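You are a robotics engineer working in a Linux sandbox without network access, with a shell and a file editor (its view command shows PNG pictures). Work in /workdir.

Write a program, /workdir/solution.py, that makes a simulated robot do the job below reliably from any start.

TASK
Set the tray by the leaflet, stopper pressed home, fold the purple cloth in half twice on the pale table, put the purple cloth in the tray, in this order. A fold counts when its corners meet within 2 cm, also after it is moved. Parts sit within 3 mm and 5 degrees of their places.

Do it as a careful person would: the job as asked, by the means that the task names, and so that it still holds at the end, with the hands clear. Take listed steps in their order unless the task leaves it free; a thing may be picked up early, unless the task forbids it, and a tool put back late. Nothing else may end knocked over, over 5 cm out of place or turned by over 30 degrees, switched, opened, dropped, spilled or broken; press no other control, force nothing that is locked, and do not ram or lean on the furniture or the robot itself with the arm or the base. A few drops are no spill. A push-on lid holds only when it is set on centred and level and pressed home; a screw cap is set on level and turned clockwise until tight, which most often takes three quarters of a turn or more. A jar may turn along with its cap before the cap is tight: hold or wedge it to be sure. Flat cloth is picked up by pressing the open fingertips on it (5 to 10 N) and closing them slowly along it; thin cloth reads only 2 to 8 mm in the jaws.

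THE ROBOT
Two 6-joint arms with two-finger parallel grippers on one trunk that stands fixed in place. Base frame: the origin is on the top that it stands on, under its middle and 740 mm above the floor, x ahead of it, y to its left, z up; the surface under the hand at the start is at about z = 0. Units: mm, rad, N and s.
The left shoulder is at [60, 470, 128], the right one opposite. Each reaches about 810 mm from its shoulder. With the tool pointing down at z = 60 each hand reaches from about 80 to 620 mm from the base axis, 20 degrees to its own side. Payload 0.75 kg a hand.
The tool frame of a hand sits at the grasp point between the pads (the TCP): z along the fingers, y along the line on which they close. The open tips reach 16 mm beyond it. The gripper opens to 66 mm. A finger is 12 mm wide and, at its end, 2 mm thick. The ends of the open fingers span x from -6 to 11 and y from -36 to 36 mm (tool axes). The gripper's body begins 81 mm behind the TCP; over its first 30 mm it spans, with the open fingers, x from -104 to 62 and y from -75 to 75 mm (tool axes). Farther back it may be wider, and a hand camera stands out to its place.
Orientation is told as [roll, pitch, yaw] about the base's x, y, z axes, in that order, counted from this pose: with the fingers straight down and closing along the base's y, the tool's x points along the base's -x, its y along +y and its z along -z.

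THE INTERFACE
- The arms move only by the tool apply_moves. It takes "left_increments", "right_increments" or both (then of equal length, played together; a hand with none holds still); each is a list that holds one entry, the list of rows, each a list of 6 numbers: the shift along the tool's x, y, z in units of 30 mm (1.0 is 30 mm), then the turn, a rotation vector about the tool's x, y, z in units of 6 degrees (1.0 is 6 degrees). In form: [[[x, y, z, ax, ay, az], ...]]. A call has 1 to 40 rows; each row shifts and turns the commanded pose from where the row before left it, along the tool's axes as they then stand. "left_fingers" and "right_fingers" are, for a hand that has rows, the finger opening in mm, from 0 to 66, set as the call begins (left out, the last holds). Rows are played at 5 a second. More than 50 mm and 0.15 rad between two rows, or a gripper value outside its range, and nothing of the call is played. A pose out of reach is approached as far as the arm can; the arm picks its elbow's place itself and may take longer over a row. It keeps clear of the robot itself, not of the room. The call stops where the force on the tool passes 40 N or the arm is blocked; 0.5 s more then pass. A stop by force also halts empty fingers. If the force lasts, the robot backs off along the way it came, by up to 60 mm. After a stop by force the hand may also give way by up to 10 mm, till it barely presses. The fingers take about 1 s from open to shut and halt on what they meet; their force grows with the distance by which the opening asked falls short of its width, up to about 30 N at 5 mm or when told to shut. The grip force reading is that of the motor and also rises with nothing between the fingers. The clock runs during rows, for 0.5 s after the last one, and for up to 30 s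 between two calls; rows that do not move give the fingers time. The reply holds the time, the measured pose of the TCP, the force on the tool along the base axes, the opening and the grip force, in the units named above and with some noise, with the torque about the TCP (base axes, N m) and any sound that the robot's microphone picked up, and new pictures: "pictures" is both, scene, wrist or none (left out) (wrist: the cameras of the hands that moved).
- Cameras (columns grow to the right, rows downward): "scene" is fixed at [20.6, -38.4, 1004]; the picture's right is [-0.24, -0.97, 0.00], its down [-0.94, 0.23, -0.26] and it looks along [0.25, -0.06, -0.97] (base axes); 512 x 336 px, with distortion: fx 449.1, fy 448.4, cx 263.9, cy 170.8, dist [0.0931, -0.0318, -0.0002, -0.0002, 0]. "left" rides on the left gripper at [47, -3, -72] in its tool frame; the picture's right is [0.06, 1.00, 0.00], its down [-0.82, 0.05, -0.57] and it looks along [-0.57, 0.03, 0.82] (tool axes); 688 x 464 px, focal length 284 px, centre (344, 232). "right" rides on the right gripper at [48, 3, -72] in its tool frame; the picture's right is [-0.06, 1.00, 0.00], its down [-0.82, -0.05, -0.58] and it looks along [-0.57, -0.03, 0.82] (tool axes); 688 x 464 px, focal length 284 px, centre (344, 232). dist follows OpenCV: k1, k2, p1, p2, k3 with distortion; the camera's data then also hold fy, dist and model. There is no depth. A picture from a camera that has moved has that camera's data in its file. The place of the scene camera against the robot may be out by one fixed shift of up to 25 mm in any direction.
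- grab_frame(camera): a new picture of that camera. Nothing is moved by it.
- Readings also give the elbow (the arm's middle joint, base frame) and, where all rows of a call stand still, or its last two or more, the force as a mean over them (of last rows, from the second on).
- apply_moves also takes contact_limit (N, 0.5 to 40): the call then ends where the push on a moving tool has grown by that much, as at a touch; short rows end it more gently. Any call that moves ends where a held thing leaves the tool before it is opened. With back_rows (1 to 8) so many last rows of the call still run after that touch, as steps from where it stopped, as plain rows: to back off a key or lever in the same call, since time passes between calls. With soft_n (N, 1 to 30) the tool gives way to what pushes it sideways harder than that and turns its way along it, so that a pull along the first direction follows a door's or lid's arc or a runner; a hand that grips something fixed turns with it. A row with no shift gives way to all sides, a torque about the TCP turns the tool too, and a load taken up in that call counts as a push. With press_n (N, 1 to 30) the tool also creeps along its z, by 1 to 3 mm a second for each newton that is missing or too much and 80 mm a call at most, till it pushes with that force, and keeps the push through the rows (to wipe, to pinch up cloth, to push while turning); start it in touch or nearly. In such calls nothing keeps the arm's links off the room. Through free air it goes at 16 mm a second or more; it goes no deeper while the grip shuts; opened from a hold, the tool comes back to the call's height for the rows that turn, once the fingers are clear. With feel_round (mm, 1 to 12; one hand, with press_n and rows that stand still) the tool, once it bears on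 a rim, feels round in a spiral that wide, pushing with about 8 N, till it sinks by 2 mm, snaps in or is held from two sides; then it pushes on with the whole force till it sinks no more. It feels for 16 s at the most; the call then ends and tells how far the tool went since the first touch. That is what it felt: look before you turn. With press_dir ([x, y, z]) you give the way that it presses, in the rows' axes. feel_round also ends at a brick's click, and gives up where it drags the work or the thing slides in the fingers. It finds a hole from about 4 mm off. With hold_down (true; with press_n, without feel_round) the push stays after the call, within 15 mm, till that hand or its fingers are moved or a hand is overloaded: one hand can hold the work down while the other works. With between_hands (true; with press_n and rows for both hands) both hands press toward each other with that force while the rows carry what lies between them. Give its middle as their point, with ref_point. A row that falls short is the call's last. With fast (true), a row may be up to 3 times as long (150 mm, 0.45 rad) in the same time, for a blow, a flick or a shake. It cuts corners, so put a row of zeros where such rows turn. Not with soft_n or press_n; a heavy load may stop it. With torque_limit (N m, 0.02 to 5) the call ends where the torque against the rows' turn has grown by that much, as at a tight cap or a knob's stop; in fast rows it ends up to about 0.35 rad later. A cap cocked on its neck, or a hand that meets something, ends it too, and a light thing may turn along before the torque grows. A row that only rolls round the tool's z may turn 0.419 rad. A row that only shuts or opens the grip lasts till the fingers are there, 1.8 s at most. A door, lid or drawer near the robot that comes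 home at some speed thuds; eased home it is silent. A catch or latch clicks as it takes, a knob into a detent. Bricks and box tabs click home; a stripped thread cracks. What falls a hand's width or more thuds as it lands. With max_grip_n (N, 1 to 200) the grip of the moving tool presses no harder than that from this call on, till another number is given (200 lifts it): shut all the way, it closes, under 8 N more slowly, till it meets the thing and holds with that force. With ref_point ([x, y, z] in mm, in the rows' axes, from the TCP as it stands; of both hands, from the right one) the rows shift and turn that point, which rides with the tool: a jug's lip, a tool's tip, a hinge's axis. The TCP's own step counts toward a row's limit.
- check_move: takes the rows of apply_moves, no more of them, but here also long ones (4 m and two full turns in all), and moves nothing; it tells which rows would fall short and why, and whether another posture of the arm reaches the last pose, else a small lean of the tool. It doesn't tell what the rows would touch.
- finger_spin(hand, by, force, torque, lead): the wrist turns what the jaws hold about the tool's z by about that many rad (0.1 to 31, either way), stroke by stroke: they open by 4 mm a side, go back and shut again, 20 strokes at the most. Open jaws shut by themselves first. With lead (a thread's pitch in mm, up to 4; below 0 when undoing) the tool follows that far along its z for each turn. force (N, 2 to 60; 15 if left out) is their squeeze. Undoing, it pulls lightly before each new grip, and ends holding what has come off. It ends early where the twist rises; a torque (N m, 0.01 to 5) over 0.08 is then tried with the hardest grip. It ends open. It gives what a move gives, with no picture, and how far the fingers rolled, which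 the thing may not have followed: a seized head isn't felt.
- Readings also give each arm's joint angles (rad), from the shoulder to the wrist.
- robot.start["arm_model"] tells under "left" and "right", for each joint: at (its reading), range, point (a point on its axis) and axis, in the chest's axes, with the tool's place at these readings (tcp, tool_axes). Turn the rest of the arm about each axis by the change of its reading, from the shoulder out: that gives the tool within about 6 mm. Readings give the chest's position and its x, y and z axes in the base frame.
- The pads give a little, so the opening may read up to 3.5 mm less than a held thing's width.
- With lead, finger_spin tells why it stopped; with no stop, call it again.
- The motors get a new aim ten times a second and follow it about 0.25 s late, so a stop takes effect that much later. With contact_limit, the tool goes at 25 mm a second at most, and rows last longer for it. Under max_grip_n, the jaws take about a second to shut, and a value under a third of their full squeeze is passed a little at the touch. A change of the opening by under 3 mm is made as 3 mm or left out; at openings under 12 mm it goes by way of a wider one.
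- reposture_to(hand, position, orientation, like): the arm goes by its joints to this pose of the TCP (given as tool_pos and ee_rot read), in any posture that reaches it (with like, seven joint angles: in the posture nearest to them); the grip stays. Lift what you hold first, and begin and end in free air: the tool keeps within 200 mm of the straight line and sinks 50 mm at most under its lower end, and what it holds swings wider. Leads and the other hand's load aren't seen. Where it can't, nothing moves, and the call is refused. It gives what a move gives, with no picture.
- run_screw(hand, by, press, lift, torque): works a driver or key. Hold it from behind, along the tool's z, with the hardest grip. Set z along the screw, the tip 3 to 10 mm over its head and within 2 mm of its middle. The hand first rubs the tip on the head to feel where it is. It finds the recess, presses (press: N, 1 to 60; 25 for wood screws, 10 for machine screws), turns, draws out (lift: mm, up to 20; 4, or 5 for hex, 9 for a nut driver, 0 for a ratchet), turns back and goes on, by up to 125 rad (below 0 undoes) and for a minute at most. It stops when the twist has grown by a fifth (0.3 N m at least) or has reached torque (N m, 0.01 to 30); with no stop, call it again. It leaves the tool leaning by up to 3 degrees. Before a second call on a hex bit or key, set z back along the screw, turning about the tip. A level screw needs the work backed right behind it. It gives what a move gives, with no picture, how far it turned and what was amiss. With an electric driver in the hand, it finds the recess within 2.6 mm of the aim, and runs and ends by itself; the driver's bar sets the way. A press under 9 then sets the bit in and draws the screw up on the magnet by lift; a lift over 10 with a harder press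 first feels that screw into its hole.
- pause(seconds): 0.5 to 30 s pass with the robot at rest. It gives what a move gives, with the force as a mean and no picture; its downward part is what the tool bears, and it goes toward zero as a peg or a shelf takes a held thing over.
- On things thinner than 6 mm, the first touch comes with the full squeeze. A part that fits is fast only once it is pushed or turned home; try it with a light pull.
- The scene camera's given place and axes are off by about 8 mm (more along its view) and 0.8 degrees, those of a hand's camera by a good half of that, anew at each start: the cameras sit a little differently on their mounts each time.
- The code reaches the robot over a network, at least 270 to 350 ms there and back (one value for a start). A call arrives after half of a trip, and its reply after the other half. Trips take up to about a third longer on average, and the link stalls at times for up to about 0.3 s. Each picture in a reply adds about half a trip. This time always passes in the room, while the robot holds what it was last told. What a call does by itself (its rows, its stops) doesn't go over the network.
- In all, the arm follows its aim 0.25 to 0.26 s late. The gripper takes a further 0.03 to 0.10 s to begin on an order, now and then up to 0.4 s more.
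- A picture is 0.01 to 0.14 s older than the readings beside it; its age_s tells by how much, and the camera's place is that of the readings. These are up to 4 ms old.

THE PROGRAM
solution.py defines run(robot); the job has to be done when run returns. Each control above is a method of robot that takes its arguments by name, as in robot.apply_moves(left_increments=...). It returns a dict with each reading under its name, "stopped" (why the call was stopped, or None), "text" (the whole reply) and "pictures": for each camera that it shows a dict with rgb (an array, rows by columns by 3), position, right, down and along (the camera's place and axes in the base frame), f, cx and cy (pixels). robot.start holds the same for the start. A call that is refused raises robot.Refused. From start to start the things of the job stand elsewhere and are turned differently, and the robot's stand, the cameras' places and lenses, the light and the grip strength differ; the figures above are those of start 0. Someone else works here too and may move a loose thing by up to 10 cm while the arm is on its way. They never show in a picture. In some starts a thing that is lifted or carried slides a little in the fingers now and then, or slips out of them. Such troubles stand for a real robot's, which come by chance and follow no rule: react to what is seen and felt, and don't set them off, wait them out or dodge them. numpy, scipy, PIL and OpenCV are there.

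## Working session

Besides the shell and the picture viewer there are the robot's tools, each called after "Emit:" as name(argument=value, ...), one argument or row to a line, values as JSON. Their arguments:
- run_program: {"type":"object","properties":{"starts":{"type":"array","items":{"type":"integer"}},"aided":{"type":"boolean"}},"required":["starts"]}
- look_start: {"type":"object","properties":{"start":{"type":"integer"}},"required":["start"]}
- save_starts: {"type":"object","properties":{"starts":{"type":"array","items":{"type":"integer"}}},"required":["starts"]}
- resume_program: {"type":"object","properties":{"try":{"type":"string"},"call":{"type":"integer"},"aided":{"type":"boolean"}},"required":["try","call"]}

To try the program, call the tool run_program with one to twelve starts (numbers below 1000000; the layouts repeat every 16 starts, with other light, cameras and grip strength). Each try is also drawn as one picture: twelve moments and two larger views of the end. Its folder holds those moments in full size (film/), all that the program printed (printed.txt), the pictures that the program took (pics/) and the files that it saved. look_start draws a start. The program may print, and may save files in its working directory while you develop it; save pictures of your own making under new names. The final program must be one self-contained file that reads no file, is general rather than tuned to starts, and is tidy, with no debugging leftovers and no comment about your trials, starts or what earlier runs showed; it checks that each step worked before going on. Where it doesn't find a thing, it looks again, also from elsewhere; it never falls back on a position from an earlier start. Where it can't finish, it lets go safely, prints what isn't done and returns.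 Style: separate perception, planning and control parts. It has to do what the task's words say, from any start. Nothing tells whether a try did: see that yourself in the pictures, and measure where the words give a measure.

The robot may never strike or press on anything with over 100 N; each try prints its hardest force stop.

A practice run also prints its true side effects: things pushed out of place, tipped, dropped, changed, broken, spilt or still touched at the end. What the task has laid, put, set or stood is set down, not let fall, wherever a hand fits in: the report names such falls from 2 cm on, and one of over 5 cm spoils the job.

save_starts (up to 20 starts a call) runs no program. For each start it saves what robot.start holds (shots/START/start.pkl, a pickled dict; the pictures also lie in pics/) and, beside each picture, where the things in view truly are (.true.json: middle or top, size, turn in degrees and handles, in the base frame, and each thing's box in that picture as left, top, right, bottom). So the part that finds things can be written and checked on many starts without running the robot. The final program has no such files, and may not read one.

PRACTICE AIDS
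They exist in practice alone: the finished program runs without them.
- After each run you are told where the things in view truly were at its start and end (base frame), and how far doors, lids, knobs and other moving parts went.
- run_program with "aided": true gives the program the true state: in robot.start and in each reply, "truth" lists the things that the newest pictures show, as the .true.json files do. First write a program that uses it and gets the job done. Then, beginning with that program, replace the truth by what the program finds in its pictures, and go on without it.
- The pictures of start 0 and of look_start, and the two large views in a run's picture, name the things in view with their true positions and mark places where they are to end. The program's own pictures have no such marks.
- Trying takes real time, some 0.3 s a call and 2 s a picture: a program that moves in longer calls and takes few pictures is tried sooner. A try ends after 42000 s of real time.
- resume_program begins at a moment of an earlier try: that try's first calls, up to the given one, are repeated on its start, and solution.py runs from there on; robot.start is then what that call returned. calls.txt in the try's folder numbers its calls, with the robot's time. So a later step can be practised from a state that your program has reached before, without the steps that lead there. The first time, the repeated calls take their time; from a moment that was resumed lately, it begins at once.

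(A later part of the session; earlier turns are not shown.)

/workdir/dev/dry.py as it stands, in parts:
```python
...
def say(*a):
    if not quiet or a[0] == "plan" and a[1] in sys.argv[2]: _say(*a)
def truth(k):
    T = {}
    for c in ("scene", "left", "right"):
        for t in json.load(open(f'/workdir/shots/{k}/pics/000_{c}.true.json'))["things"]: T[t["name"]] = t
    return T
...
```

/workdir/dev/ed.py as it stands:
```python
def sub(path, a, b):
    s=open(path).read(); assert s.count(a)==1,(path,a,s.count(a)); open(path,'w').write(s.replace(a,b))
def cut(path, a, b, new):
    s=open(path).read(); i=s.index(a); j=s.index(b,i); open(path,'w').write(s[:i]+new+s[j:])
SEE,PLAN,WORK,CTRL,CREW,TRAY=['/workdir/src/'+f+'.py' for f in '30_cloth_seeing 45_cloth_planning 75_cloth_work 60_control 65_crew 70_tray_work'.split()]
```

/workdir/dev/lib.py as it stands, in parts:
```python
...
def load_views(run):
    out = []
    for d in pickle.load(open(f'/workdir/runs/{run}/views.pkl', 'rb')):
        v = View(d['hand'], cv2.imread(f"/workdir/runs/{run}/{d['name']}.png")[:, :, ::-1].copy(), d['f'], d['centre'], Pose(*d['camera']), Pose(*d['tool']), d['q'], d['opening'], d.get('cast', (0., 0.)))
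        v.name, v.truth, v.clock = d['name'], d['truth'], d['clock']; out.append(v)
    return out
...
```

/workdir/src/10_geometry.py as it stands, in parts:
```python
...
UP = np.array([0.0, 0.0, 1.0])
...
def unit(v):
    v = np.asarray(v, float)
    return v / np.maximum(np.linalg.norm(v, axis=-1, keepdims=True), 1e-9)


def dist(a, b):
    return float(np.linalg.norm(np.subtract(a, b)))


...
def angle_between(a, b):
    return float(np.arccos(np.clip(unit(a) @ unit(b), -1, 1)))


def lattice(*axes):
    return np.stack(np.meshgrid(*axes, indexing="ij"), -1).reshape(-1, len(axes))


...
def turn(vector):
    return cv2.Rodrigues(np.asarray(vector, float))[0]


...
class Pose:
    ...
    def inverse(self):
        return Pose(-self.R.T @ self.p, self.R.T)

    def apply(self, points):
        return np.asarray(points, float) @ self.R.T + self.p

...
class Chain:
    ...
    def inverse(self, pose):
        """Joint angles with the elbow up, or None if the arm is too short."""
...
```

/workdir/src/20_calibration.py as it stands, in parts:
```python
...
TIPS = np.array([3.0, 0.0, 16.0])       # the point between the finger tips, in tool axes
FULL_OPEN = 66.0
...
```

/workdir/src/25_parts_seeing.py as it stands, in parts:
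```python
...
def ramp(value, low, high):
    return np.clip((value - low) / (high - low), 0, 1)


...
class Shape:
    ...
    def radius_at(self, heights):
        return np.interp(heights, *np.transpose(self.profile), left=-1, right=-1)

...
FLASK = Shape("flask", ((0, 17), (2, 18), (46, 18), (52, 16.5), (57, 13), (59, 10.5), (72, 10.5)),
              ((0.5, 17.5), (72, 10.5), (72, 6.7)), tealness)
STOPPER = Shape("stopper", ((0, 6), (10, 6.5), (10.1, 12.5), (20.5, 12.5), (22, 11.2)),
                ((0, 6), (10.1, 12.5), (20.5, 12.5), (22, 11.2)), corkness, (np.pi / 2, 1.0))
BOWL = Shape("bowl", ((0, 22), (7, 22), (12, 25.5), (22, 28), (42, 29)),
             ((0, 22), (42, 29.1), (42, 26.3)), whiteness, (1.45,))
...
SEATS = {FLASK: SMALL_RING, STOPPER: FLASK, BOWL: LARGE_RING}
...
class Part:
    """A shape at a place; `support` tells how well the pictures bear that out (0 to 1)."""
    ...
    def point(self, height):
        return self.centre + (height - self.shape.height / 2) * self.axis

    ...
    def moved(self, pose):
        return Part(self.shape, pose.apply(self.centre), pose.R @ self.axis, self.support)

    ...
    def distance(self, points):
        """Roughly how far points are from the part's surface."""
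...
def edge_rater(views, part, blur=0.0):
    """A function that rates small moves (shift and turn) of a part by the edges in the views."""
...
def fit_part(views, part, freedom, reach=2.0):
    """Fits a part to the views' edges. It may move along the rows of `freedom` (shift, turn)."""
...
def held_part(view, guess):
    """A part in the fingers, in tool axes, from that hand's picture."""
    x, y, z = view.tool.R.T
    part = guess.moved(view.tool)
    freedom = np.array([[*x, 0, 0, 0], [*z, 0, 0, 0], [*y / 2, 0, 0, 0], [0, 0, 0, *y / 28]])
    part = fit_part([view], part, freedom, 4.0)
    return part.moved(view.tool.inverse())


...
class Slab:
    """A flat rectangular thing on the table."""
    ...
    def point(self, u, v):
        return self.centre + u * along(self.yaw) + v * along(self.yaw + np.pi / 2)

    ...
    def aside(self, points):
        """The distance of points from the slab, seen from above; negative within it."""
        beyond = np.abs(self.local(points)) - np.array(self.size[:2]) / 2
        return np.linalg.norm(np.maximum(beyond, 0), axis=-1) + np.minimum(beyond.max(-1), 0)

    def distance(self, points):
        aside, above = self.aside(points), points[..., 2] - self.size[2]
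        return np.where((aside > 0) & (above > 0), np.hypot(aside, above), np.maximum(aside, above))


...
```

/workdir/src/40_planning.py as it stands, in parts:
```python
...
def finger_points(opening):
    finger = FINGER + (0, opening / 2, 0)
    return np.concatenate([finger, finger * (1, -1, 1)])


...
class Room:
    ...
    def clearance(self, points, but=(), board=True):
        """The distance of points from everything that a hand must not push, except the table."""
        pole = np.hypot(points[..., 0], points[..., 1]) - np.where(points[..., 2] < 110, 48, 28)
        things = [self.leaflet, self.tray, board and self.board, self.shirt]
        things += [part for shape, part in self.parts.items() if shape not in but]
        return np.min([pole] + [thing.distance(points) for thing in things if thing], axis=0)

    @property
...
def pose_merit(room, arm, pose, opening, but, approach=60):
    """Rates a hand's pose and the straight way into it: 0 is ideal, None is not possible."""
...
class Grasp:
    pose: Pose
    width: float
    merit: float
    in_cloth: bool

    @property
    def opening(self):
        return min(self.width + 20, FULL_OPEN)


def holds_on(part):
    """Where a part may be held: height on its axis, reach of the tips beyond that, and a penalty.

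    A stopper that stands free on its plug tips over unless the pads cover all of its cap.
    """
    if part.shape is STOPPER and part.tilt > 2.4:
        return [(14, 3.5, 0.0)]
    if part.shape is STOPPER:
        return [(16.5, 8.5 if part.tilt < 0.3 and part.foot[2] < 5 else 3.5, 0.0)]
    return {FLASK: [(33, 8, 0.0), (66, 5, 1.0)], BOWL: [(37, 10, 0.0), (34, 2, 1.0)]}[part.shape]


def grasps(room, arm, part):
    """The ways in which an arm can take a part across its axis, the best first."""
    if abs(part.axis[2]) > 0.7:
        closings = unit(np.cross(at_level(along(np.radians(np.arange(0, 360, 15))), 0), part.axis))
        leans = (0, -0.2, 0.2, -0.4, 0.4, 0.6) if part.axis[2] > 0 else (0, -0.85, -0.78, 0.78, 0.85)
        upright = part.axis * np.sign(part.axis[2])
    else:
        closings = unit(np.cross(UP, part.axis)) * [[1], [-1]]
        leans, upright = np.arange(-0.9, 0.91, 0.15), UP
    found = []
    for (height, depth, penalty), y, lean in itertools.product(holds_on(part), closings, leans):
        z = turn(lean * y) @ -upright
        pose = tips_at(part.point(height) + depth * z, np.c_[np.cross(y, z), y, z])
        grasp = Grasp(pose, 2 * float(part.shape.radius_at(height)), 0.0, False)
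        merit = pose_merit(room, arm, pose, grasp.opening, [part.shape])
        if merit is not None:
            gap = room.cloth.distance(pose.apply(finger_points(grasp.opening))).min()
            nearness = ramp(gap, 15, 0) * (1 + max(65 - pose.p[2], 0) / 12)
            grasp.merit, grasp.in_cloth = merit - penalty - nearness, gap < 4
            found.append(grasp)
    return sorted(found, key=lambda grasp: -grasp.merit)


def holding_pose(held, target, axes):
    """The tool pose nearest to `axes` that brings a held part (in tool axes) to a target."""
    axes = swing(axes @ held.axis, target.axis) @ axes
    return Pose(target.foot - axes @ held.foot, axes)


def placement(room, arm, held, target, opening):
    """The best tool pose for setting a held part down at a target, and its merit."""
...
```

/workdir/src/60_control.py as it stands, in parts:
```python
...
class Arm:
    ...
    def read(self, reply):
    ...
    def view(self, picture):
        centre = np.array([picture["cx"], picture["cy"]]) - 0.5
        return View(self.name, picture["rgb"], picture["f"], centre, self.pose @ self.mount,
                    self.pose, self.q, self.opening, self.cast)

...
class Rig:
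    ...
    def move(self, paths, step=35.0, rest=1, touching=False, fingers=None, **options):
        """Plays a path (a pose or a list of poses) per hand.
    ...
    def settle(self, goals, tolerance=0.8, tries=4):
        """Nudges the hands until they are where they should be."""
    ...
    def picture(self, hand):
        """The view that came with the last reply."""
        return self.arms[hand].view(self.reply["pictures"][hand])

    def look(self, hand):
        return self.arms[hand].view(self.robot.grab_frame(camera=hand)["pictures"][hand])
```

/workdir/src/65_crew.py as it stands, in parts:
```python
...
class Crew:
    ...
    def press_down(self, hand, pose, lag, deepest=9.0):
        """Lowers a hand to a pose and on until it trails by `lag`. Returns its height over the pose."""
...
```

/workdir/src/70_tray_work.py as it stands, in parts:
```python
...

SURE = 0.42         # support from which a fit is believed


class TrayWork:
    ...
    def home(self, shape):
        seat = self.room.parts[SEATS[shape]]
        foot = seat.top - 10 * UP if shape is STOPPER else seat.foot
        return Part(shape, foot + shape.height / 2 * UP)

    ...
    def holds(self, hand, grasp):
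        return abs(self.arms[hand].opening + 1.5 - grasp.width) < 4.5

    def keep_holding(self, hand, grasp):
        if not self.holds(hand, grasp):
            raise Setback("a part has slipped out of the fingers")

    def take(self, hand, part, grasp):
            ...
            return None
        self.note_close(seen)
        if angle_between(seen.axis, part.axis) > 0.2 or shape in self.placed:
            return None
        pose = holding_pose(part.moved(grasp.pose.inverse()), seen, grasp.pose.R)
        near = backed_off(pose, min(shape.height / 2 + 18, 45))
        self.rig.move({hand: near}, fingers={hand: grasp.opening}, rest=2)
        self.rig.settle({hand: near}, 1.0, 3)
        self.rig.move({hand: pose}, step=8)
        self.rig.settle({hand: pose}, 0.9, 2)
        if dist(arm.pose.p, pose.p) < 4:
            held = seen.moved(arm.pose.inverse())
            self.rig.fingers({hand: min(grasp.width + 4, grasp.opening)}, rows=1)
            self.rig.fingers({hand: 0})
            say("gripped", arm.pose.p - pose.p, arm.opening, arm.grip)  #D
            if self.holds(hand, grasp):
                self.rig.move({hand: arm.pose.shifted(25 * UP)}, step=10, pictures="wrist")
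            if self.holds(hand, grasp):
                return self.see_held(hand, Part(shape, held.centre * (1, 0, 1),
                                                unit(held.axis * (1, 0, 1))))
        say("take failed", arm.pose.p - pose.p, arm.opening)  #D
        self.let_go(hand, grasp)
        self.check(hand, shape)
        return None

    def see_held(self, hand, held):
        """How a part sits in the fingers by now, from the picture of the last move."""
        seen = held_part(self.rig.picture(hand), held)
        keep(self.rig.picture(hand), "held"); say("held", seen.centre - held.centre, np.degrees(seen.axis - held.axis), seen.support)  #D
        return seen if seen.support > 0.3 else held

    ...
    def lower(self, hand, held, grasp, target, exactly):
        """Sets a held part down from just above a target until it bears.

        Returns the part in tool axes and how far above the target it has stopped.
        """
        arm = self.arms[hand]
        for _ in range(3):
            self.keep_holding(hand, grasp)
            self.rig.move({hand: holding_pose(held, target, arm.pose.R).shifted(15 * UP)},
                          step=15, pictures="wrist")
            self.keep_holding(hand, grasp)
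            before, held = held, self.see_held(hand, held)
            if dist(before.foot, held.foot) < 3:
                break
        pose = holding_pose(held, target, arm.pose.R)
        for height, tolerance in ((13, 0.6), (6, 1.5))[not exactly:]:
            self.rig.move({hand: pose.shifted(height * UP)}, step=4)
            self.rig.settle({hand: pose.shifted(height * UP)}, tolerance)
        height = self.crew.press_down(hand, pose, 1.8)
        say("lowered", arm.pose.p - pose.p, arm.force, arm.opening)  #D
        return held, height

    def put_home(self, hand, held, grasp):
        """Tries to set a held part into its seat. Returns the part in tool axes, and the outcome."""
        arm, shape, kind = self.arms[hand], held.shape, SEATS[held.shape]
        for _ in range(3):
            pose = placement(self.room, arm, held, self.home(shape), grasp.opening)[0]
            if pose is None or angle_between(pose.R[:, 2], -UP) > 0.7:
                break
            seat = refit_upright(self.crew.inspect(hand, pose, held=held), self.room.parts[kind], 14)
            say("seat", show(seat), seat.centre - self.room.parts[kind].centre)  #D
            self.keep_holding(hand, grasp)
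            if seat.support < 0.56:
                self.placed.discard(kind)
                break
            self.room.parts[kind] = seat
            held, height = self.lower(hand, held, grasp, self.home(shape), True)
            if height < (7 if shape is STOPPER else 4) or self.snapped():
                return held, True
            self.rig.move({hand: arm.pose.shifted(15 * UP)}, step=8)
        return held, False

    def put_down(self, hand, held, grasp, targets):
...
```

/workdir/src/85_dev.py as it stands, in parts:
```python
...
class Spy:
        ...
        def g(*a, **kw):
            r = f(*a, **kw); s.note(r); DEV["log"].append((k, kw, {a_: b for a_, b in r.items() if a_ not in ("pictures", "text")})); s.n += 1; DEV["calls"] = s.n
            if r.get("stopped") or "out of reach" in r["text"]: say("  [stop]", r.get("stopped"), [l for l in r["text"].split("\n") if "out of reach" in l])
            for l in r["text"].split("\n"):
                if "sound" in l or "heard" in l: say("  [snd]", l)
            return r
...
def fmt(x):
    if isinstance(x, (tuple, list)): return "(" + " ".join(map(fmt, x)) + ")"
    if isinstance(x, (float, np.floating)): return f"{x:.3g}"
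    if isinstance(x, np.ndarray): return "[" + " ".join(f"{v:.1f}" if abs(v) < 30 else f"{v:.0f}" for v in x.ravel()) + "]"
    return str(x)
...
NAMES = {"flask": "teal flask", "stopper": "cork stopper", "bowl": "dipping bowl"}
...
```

```bash
cd /workdir; sed -n 37,41p runs/059_start69/log.txt | cut -c1-150; python3 - <<'E'
exec(open('dev/ed.py').read())
sub('src/25_parts_seeing.py','''    part = fit_part([view], part, freedom, 4.0)
    return part.moved(view.tool.inverse())
''','''    best = fit_part([view], part, freedom, 4.0)
    if best.support < 0.6:
        shifts, slid = np.pad(lattice(np.arange(-12, 13, 1.5), np.arange(-9, 28, 1.5)), ((0, 0), (0, 2))) @ freedom, []
        for tilt in np.arange(-0.6, 0.61, 0.1):
            tilted = replace(part, axis=turn(tilt * y) @ part.axis)
            scores = edge_rater([view], tilted, 1.5)(shifts)
            slid.append(replace(tilted, centre=part.centre + shifts[np.argmax(scores), :3], support=scores.max()))
        slid = [fit_part([view], guess, freedom) for guess in sorted(slid, key=lambda fit: fit.support)[-3:]]
        best = max(slid + [best], key=lambda fit: fit.support + 0.07 * (fit is best))
    return best.moved(view.tool.inverse())
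''')
E
cat > dev/h1.py <<'E'
exec(open('/workdir/dev/lib.py').read())
import re,time
ims=[]
for run in sys.argv[1].split(','):
    vs=[v for v in load_views(run) if 'held' in v.name]
    L=[l for l in open(f'runs/{run}/log.txt')]; shape=None; shapes=[]
    for l in L:
        w=l.split()
        if w[2]=='seen': shape={'flask':FLASK,'stopper':STOPPER,'bowl':BOWL}[w[4]]; first=True
        if w[2]=='held': shapes.append((shape,first,float(w[-1]))); first=False
    for v,(shape,first,sup) in zip(vs,shapes):
        t=v.truth[NAMES[shape.name]]
        if sup>0.6 or t['tilt']>60: continue
        h={FLASK:(33,8),STOPPER:(16.5,3.5),BOWL:(37,10)}[shape]
        ax=v.tool.R.T@UP; g=Part(shape,TIPS-(0,0,h[1])-(h[0]-shape.height/2)*ax,ax)
        t0=time.time(); p=held_part(v,g); w=p.moved(v.tool)
        print(run,v.name,shape.name,sup,fmt(p.support),'moved',fmt(p.centre-g.centre),'err',fmt(w.centre-t['centre']),round(np.degrees(w.tilt)),t['tilt'],round(time.time()-t0,1))
E
python3 dev/h1.py 059_start69,059_start38,059_start46,059_start64,059_start72,059_start75,056_start41
```

```text
116 t=353 gripped [0.3 0.0 -0.6] 34.6 33.1
117 t=354 held [0.4 -0.4 2.3] [-0.4 -0.0 0.0] 0.694
120 t=365 seat small ring [366 -524 11.5] tilt 0 sup 0.72 [-0.1 -1.1 -1.5]
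121 t=367 held [0.7 0.0 -0.8] [0.6 0.0 -0.0] 0.68
131 t=381 lowered [0.4 -0.7 0.2] [-11.5 1.8 35] 34.8
059_start69 d108_held_right flask 0.463 0.616 moved [-3.4 -1.5 21.1] err [2.1 5.2 -1.7] 8 9 0.1
059_start69 d112_held_right flask 0.466 0.633 moved [-13.5 -1.8 19.2] err [17.1 16.0 -5.2] 28 14 0.2
059_start69 d113_held_right flask 0.538 0.644 moved [11.0 -0.4 30] err [-4.9 -3.8 -15.4] 6 0 0.2
059_start69 d114_held_right flask 0.508 0.717 moved [7.8 -0.4 16.5] err [-0.2 1.6 -2.3] 5 1 0.2
059_start38 d033_held_left stopper 0.529 0.529 moved [0.4 0.4 1.5] err [1.2 -1.6 1.8] 0 0 0.1
059_start38 d045_held_right stopper 0.566 0.613 moved [0.9 -0.2 -6.3] err [2.8 0.0 1.2] 10 10 0.0
059_start46 d031_held_left stopper 0.515 0.515 moved [1.0 0.4 -0.1] err [-5.6 -0.0 -0.8] 0 0 0.1
059_start64 d050_held_left stopper 0.596 0.6 moved [0.9 0.3 2.7] err [-0.5 -1.9 -0.4] 0 0 0.2
059_start72 d022_held_right flask 0.58 0.576 moved [0.7 0.2 -3.2] err [3.7 -1.7 1.4] 0 1 0.2
059_start72 d080_held_left stopper 0.531 0.536 moved [-0.1 0.2 -0.4] err [2.0 1.0 2.4] 1 1 0.1
059_start72 d082_held_left stopper 0.598 0.599 moved [-1.4 0.2 2.1] err [0.6 -0.3 -0.9] 1 1 0.1
059_start72 d124_held_right bowl 0.561 0.555 moved [-1.0 -0.4 0.2] err [2.7 -1.1 -1.3] 0 0 0.1
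059_start75 d044_held_right stopper 0.585 0.586 moved [0.0 -0.8 -5.9] err [5.4 -4.5 -1.2] 1 0 0.1
056_start41 d044_held_left stopper 0.529 0.529 moved [-0.5 0.1 -0.9] err [-6.3 -3.6 -1.4] 1 0 0.1
056_start41 d102_held_left stopper 0.595 0.587 moved [-2.4 0.2 -1.1] err [-8.3 -3.0 -0.5] 1 1 0.2
```

```bash
cd /workdir; python3 - <<'E'
exec(open('dev/ed.py').read())
P='src/40_planning.py'
sub('src/25_parts_seeing.py','''    best = fit_part([view], part, freedom, 4.0)
    if best.support < 0.6:
        shifts, slid = np.pad(lattice(np.arange(-12, 13, 1.5), np.arange(-9, 28, 1.5)), ((0, 0), (0, 2))) @ freedom, []
        for tilt in np.arange(-0.6, 0.61, 0.1):
''','''    best = fit_part([view], part, freedom, 4.0)
    if best.support < (0.48 if part.shape is STOPPER else 0.58):
        slides = lattice(np.linspace(-0.16, 0.16, 17), np.linspace(-0.12, 0.36, 25)) * part.shape.height
        shifts, slid = slides @ freedom[:2], []
        for tilt in np.linspace(-0.6, 0.6, 13):
''')
sub('src/25_parts_seeing.py','''"""A part in the fingers, in tool axes, from that hand's picture."""''','''"""A part in the fingers, in tool axes, from that hand's picture. It may have slid from the guess."""''')
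sub(P,'''        things = [self.leaflet, self.tray, board and self.board, self.shirt]
        things += [part for shape, part in self.parts.items() if shape not in but]
        return np.min([pole] + [thing.distance(points) for thing in things if thing], axis=0)
''','''        things = [self.leaflet, board and self.board, self.shirt]
        things += [part for shape, part in self.parts.items() if shape not in but]
        return np.min([pole, self.tray_distance(points)]
                      + [thing.distance(points) for thing in things if thing], axis=0)

    def tray_distance(self, points):
        """The distance of points from the tray's walls and floor."""
        wells = self.compartment, Slab((84, 198, TRAY_FLOOR), self.tray.point(102, 0), self.tray.yaw)
        within, z = -np.min([well.aside(points) for well in wells], axis=0), points[..., 2]
        to_wall = np.hypot(within, np.maximum(z - self.tray.size[2], 0))
        return np.where(within > 0, np.minimum(to_wall, z - TRAY_FLOOR + 2), self.tray.distance(points))
''')
sub(P,'''    width: float
    merit: float
    in_cloth: bool

    @property
    def opening(self):
        return min(self.width + 20, FULL_OPEN)
''','''    width: float
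    opening: float
    merit: float
    in_cloth: bool
''')
cut(P,'''        grasp = Grasp(pose, 2 * float''','''    return sorted(found, key''','''        width = 2 * float(part.shape.radius_at(height))
        for play, risk in ((20, 0.0), (7, 2.0)):
            opening = min(width + play, FULL_OPEN)
            merit = pose_merit(room, arm, pose, opening, [part.shape])
            if merit is not None:
                gap = room.cloth.distance(pose.apply(finger_points(opening))).min()
                nearness = ramp(gap, 15, 0) * (1 + max(65 - pose.p[2], 0) / 12)
                found.append(Grasp(pose, width, opening, merit - penalty - risk - nearness, gap < 4))
                break
''')
sub(P,'''{FLASK: [(33, 8, 0.0), (66, 5, 1.0)], BOWL''','''{FLASK: [(33, 8, 0.0), (66, 5, 1.0)] + [(33, 0, 2.5)] * (part.tilt > 1),
            BOWL''')
sub(TRAY,'''        self.rig.move({hand: pose}, step=8)
        self.rig.settle({hand: pose}, 0.9, 2)''','''        self.rig.move({hand: pose}, step=8, contact_limit=25)
        self.rig.settle({hand: pose}, 0.9, 2)''')
sub(TRAY,'''            if self.holds(hand, grasp):
                return self.see_held(hand, Part(shape, held.centre * (1, 0, 1),
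                                                unit(held.axis * (1, 0, 1))))
''','''            if self.holds(hand, grasp):
                lifted = self.see_held(hand, Part(shape, held.centre * (1, 0, 1), unit(held.axis * (1, 0, 1))))
                if dist(lifted.centre, held.centre) < LOOSE:
                    return lifted
                self.crew.press_down(hand, holding_pose(lifted, seen, arm.pose.R), 1.8)
''')
sub(TRAY,'''SURE = 0.42         # support from which a fit is believed
''','''SURE = 0.42         # support from which a fit is believed
LOOSE = 11.0        # a part that has slid this far in the fingers is set down and taken anew
''')
sub(TRAY,'''        height = self.crew.press_down(hand, pose, 1.8)
        say("lowered", arm.pose.p - pose.p, arm.force, arm.opening)  #D
        return held, height
''','''        height = self.crew.press_down(hand, pose, 1.8)
        say("lowered", arm.pose.p - pose.p, arm.force, arm.opening)  #D
        pressed = held_part(self.rig.look(hand), held)
        say("pressedlook", pressed.foot - held.foot, pressed.support)  #D
        if held.shape is not STOPPER and pressed.support > SURE and dist(pressed.foot, held.foot) > 6:
            return pressed, dist(pressed.moved(arm.pose).foot, target.foot)
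        return held, height
''')
sub(TRAY,"Returns the part in tool axes and how far above the target it has stopped.","Returns the part in tool axes and how far short of the target it has stopped.")
sub(TRAY,'''        arm, shape, kind = self.arms[hand], held.shape, SEATS[held.shape]
        for _ in range(3):
            pose = placement(self.room, arm, held, self.home(shape), grasp.opening)[0]
            if pose is None or angle_between(pose.R[:, 2], -UP) > 0.7:
''','''        arm, shape, kind, first = self.arms[hand], held.shape, SEATS[held.shape], held
        for _ in range(3):
            pose = placement(self.room, arm, held, self.home(shape), grasp.opening)[0]
            if pose is None or angle_between(pose.R[:, 2], -UP) > 0.7 or dist(held.centre, first.centre) > LOOSE:
''')
sub(TRAY,'''            held, height = self.lower(hand, held, grasp, self.home(shape), True)
            if height''','''            try:
                held, height = self.lower(hand, held, grasp, self.home(shape), True)
            except Setback:
                self.keep_holding(hand, grasp)
                height = np.inf
            if height''')
E
cat dev/ed.py; time python3 dev/dry.py "range(16)" none 2>&1 | cut -c1-200 | tail -20
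```

```text
def sub(path, a, b):
    s=open(path).read(); assert s.count(a)==1,(path,a,s.count(a)); open(path,'w').write(s.replace(a,b))
def cut(path, a, b, new):
    s=open(path).read(); i=s.index(a); j=s.index(b,i); open(path,'w').write(s[:i]+new+s[j:])
SEE,PLAN,WORK,CTRL,CREW,TRAY=['/workdir/src/'+f+'.py' for f in '30_cloth_seeing 45_cloth_planning 75_cloth_work 60_control 65_crew 70_tray_work'.split()]
  ok rows 1011 t 11
== layout 7
  move cloth
  ok rows 1078 t 12
== layout 8
  ok rows 992 t 10
== layout 9
  ok rows 1106 t 12
== layout 10
  ok rows 1095 t 12
== layout 11
  ok rows 1010 t 10
== layout 12
  ok rows 965 t 11
== layout 13
  ok rows 905 t 9
== layout 14
  ok rows 910 t 7
== layout 15
  ok rows 1263 t 41
real	3m9.894s
user	3m8.465s
sys	0m0.050s
```

```bash
cd /workdir; for d in runs/04[128]_* runs/05[69]_*; do f=$d/log.txt; [ -f $f ] || continue; awk -v d=$d '/TRAY SET/{exit} / plan /{p=$0} / found /{F[$4]=$0} / pinch /{split(p,a," "); s=d; sub(/.*start/,"",s); print s%16, d, substr(p,1,75), "|", substr(F[a[4]],index(F[a[4]],"["),70)}' $f; done | sort -n | cut -c1-190
```

```text
0 runs/041_start16 9 t=28 plan flask (right -1.85 21 False 0.785 [0.1 0.1 -1.0] [365 -472 44]  | [436 12.8 36] tilt 0 sup 0.70 | err [0.6 -2.2 -0.0] 0
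0 runs/059_start64 9 t=29 plan flask (right -2.01 21 False 1.05 [0.2 0.3 -0.9] [365 -471 44] 0 | [436 14.3 36] tilt 1 sup 0.70 | err [0.6 -0.7 -0.1] 0
1 runs/048_start33 9 t=28 plan flask (right -2.02 21 False 0.785 [0.3 0.3 -0.9] [425 -463 44]  | [449 26.9 37] tilt 0 sup 0.71 | err [0.4 1.9 1.1] 0
1 runs/056_start33 9 t=29 plan flask (right -2.02 21 False 0.785 [0.3 0.3 -0.9] [423 -462 44]  | [451 25.9 35] tilt 1 sup 0.71 | err [1.5 0.9 -0.8] 0
3 runs/041_start19 297 t=1120 plan stopper None | [76 200 5.4] tilt 69 sup 0.12 | err [-65 87 -5.6] 180
3 runs/041_start19 503 t=2058 plan stopper None | [86 354 5.3] tilt 72 sup 0.19 | err [-55 241 -5.7] 180
6 runs/056_start38 251 t=873 plan bowl None | [272 57 34] tilt 63 sup 0.19 | err [122 97 13.1] 0
6 runs/056_start38 372 t=1399 plan bowl None | [482 55 42] tilt 94 sup 0.09 | err [332 95 21.1] 0
6 runs/056_start38 495 t=1931 plan bowl None | [483 56 41] tilt 97 sup 0.13 | err [333 96 19.7] 0
6 runs/056_start38 677 t=2759 plan bowl None | [334 -456 27.0] tilt 89 sup 0.03 | err [184 -416 6.0] 0
7 runs/048_start39 206 t=726 plan flask None | [502 83 41] tilt 31 sup 0.02 | err [34 480 23.5] 91
7 runs/048_start39 351 t=1408 plan flask None | [503 85 40] tilt 30 sup 0.02 | err [35 482 23.0] 91
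7 runs/048_start39 466 t=1995 plan flask None | [513 109 50] tilt 30 sup 0.37 | err [45 506 33] 91
7 runs/048_start39 9 t=29 plan flask (left -1.89 21 False -2.36 [-0.0 0.0 -1.0] [150 -40 36] 0 | [330 152 35] tilt 3 sup 0.38 | err [-3.9 8.9 -0.7] 0
7 runs/056_start39 9 t=29 plan flask (left -1.82 21 False -2.36 [-0.0 0.0 -1.0] [150 -40 36] 0 | [331 152 36] tilt 3 sup 0.37 | err [-2.5 9.2 -0.3] 0
10 runs/048_start42 124 t=265 plan bowl (right -1.52 57.5 False -4.19 [-0.2 0.3 -0.9] [348 -478 | [324 85 21.9] tilt 0 sup 0.62 | err [5.3 -1.3 0.9] 0
10 runs/056_start42 137 t=329 plan bowl (right -1.89 57.5 False -4.19 [-0.2 0.3 -0.9] [351 -478 | [325 84 20.6] tilt 0 sup 0.63 | err [6.3 -2.3 -0.4] 0
13 runs/048_start45 483 t=1978 plan stopper None | [36 -415 8.4] tilt 85 sup 0.19 | err [-98 -403 -2.6] 180
14 runs/056_start46 353 t=1461 plan stopper None | [320 238 22.6] tilt 80 sup 0.18 | err [185 101 11.6] 180
14 runs/056_start46 454 t=1921 plan stopper None | [321 239 23.1] tilt 79 sup 0.20 | err [186 102 12.1] 180
14 runs/056_start46 553 t=2386 plan stopper None | [321 239 22.6] tilt 76 sup 0.20 | err [186 102 11.6] 180
14 runs/056_start46 714 t=3151 plan stopper None | [421 245 9.3] tilt 55 sup 0.15 | err [286 108 -1.7] 180
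15 runs/042_start47 9 t=28 plan flask (right -3.23 36 False -3.53 [0.3 -0.1 -1.0] [150 40 17.7] | [472 -32 14.6] tilt 91 sup 0.62 | err [0.5 -1.2 -2.4] 91
```

```bash
cd /workdir; grep -B6 -A3 -m1 "would meet" runs/059_start67/log.txt | cut -c1-150; ls runs/059_start67 | grep -v "^d[0-9]"; cat runs/059_start67/printed.txt | tail -3; cat dev/dc3.py; python3 - <<'E'
import cv2,glob
f=sorted(glob.glob('/workdir/runs/059_start67/film/*'))[-1]; print(f); im=cv2.imread(f); print(im.shape); cv2.imwrite('/workdir/v/a.png',cv2.resize(im,None,fx=.7,fy=.7))
E
```

```text
585 t=1592 holding ((left 4.1 8.4))
586 t=1597 holding ((left 4.1 8.7))
587 t=1602 angles [176 173]
587 t=1602 angles [143 137]
587 t=1602 angles [132 115]
587 t=1602 line left 231 cloth (223 11 1) (245 200 27) (212 141 41) (218 10 23) open 0.27 top 70
589 t=1606 SETBACK the hands would meet
589 t=1606 SETBACK the hands would meet
589 t=1606 SETBACK the hands would meet
589 t=1606 SETBACK the hands would meet
cal.pkl
calls.txt
film
film.png
log.txt
pics
printed.txt
room.pkl
solution.py
views.pkl
Not done: folding the cloth and putting it in the tray (the cloth is not folded twice and in the tray).
The hands could not be parked (the hands would meet).
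exec(open('/workdir/dev/dryc.py').read())
def job(cw):
    g = first_grips(cw.room, cw.arms, cw.wide_view())[0]; h = g.hand; cw.take(h, g.xy, g.body, g.at_tip)
    for k in range(2):
        for s in (1, -1):
            top, tip, L = cw.stretch_out(h); p, b = top.flank(cw.arms[h].tips[:2], tip + (s * 10, 0)); cw.change_over(h, h, p, b)
        cw.stretch_out(h, 200); top, tip, L = cw.stretch_out(h); h = cw.change_over(h, OTHER[h], tip, top.inward(tip, 60))
each(job)
/workdir/runs/059_start67/film/11_1606s.png
(400, 640, 3)
```

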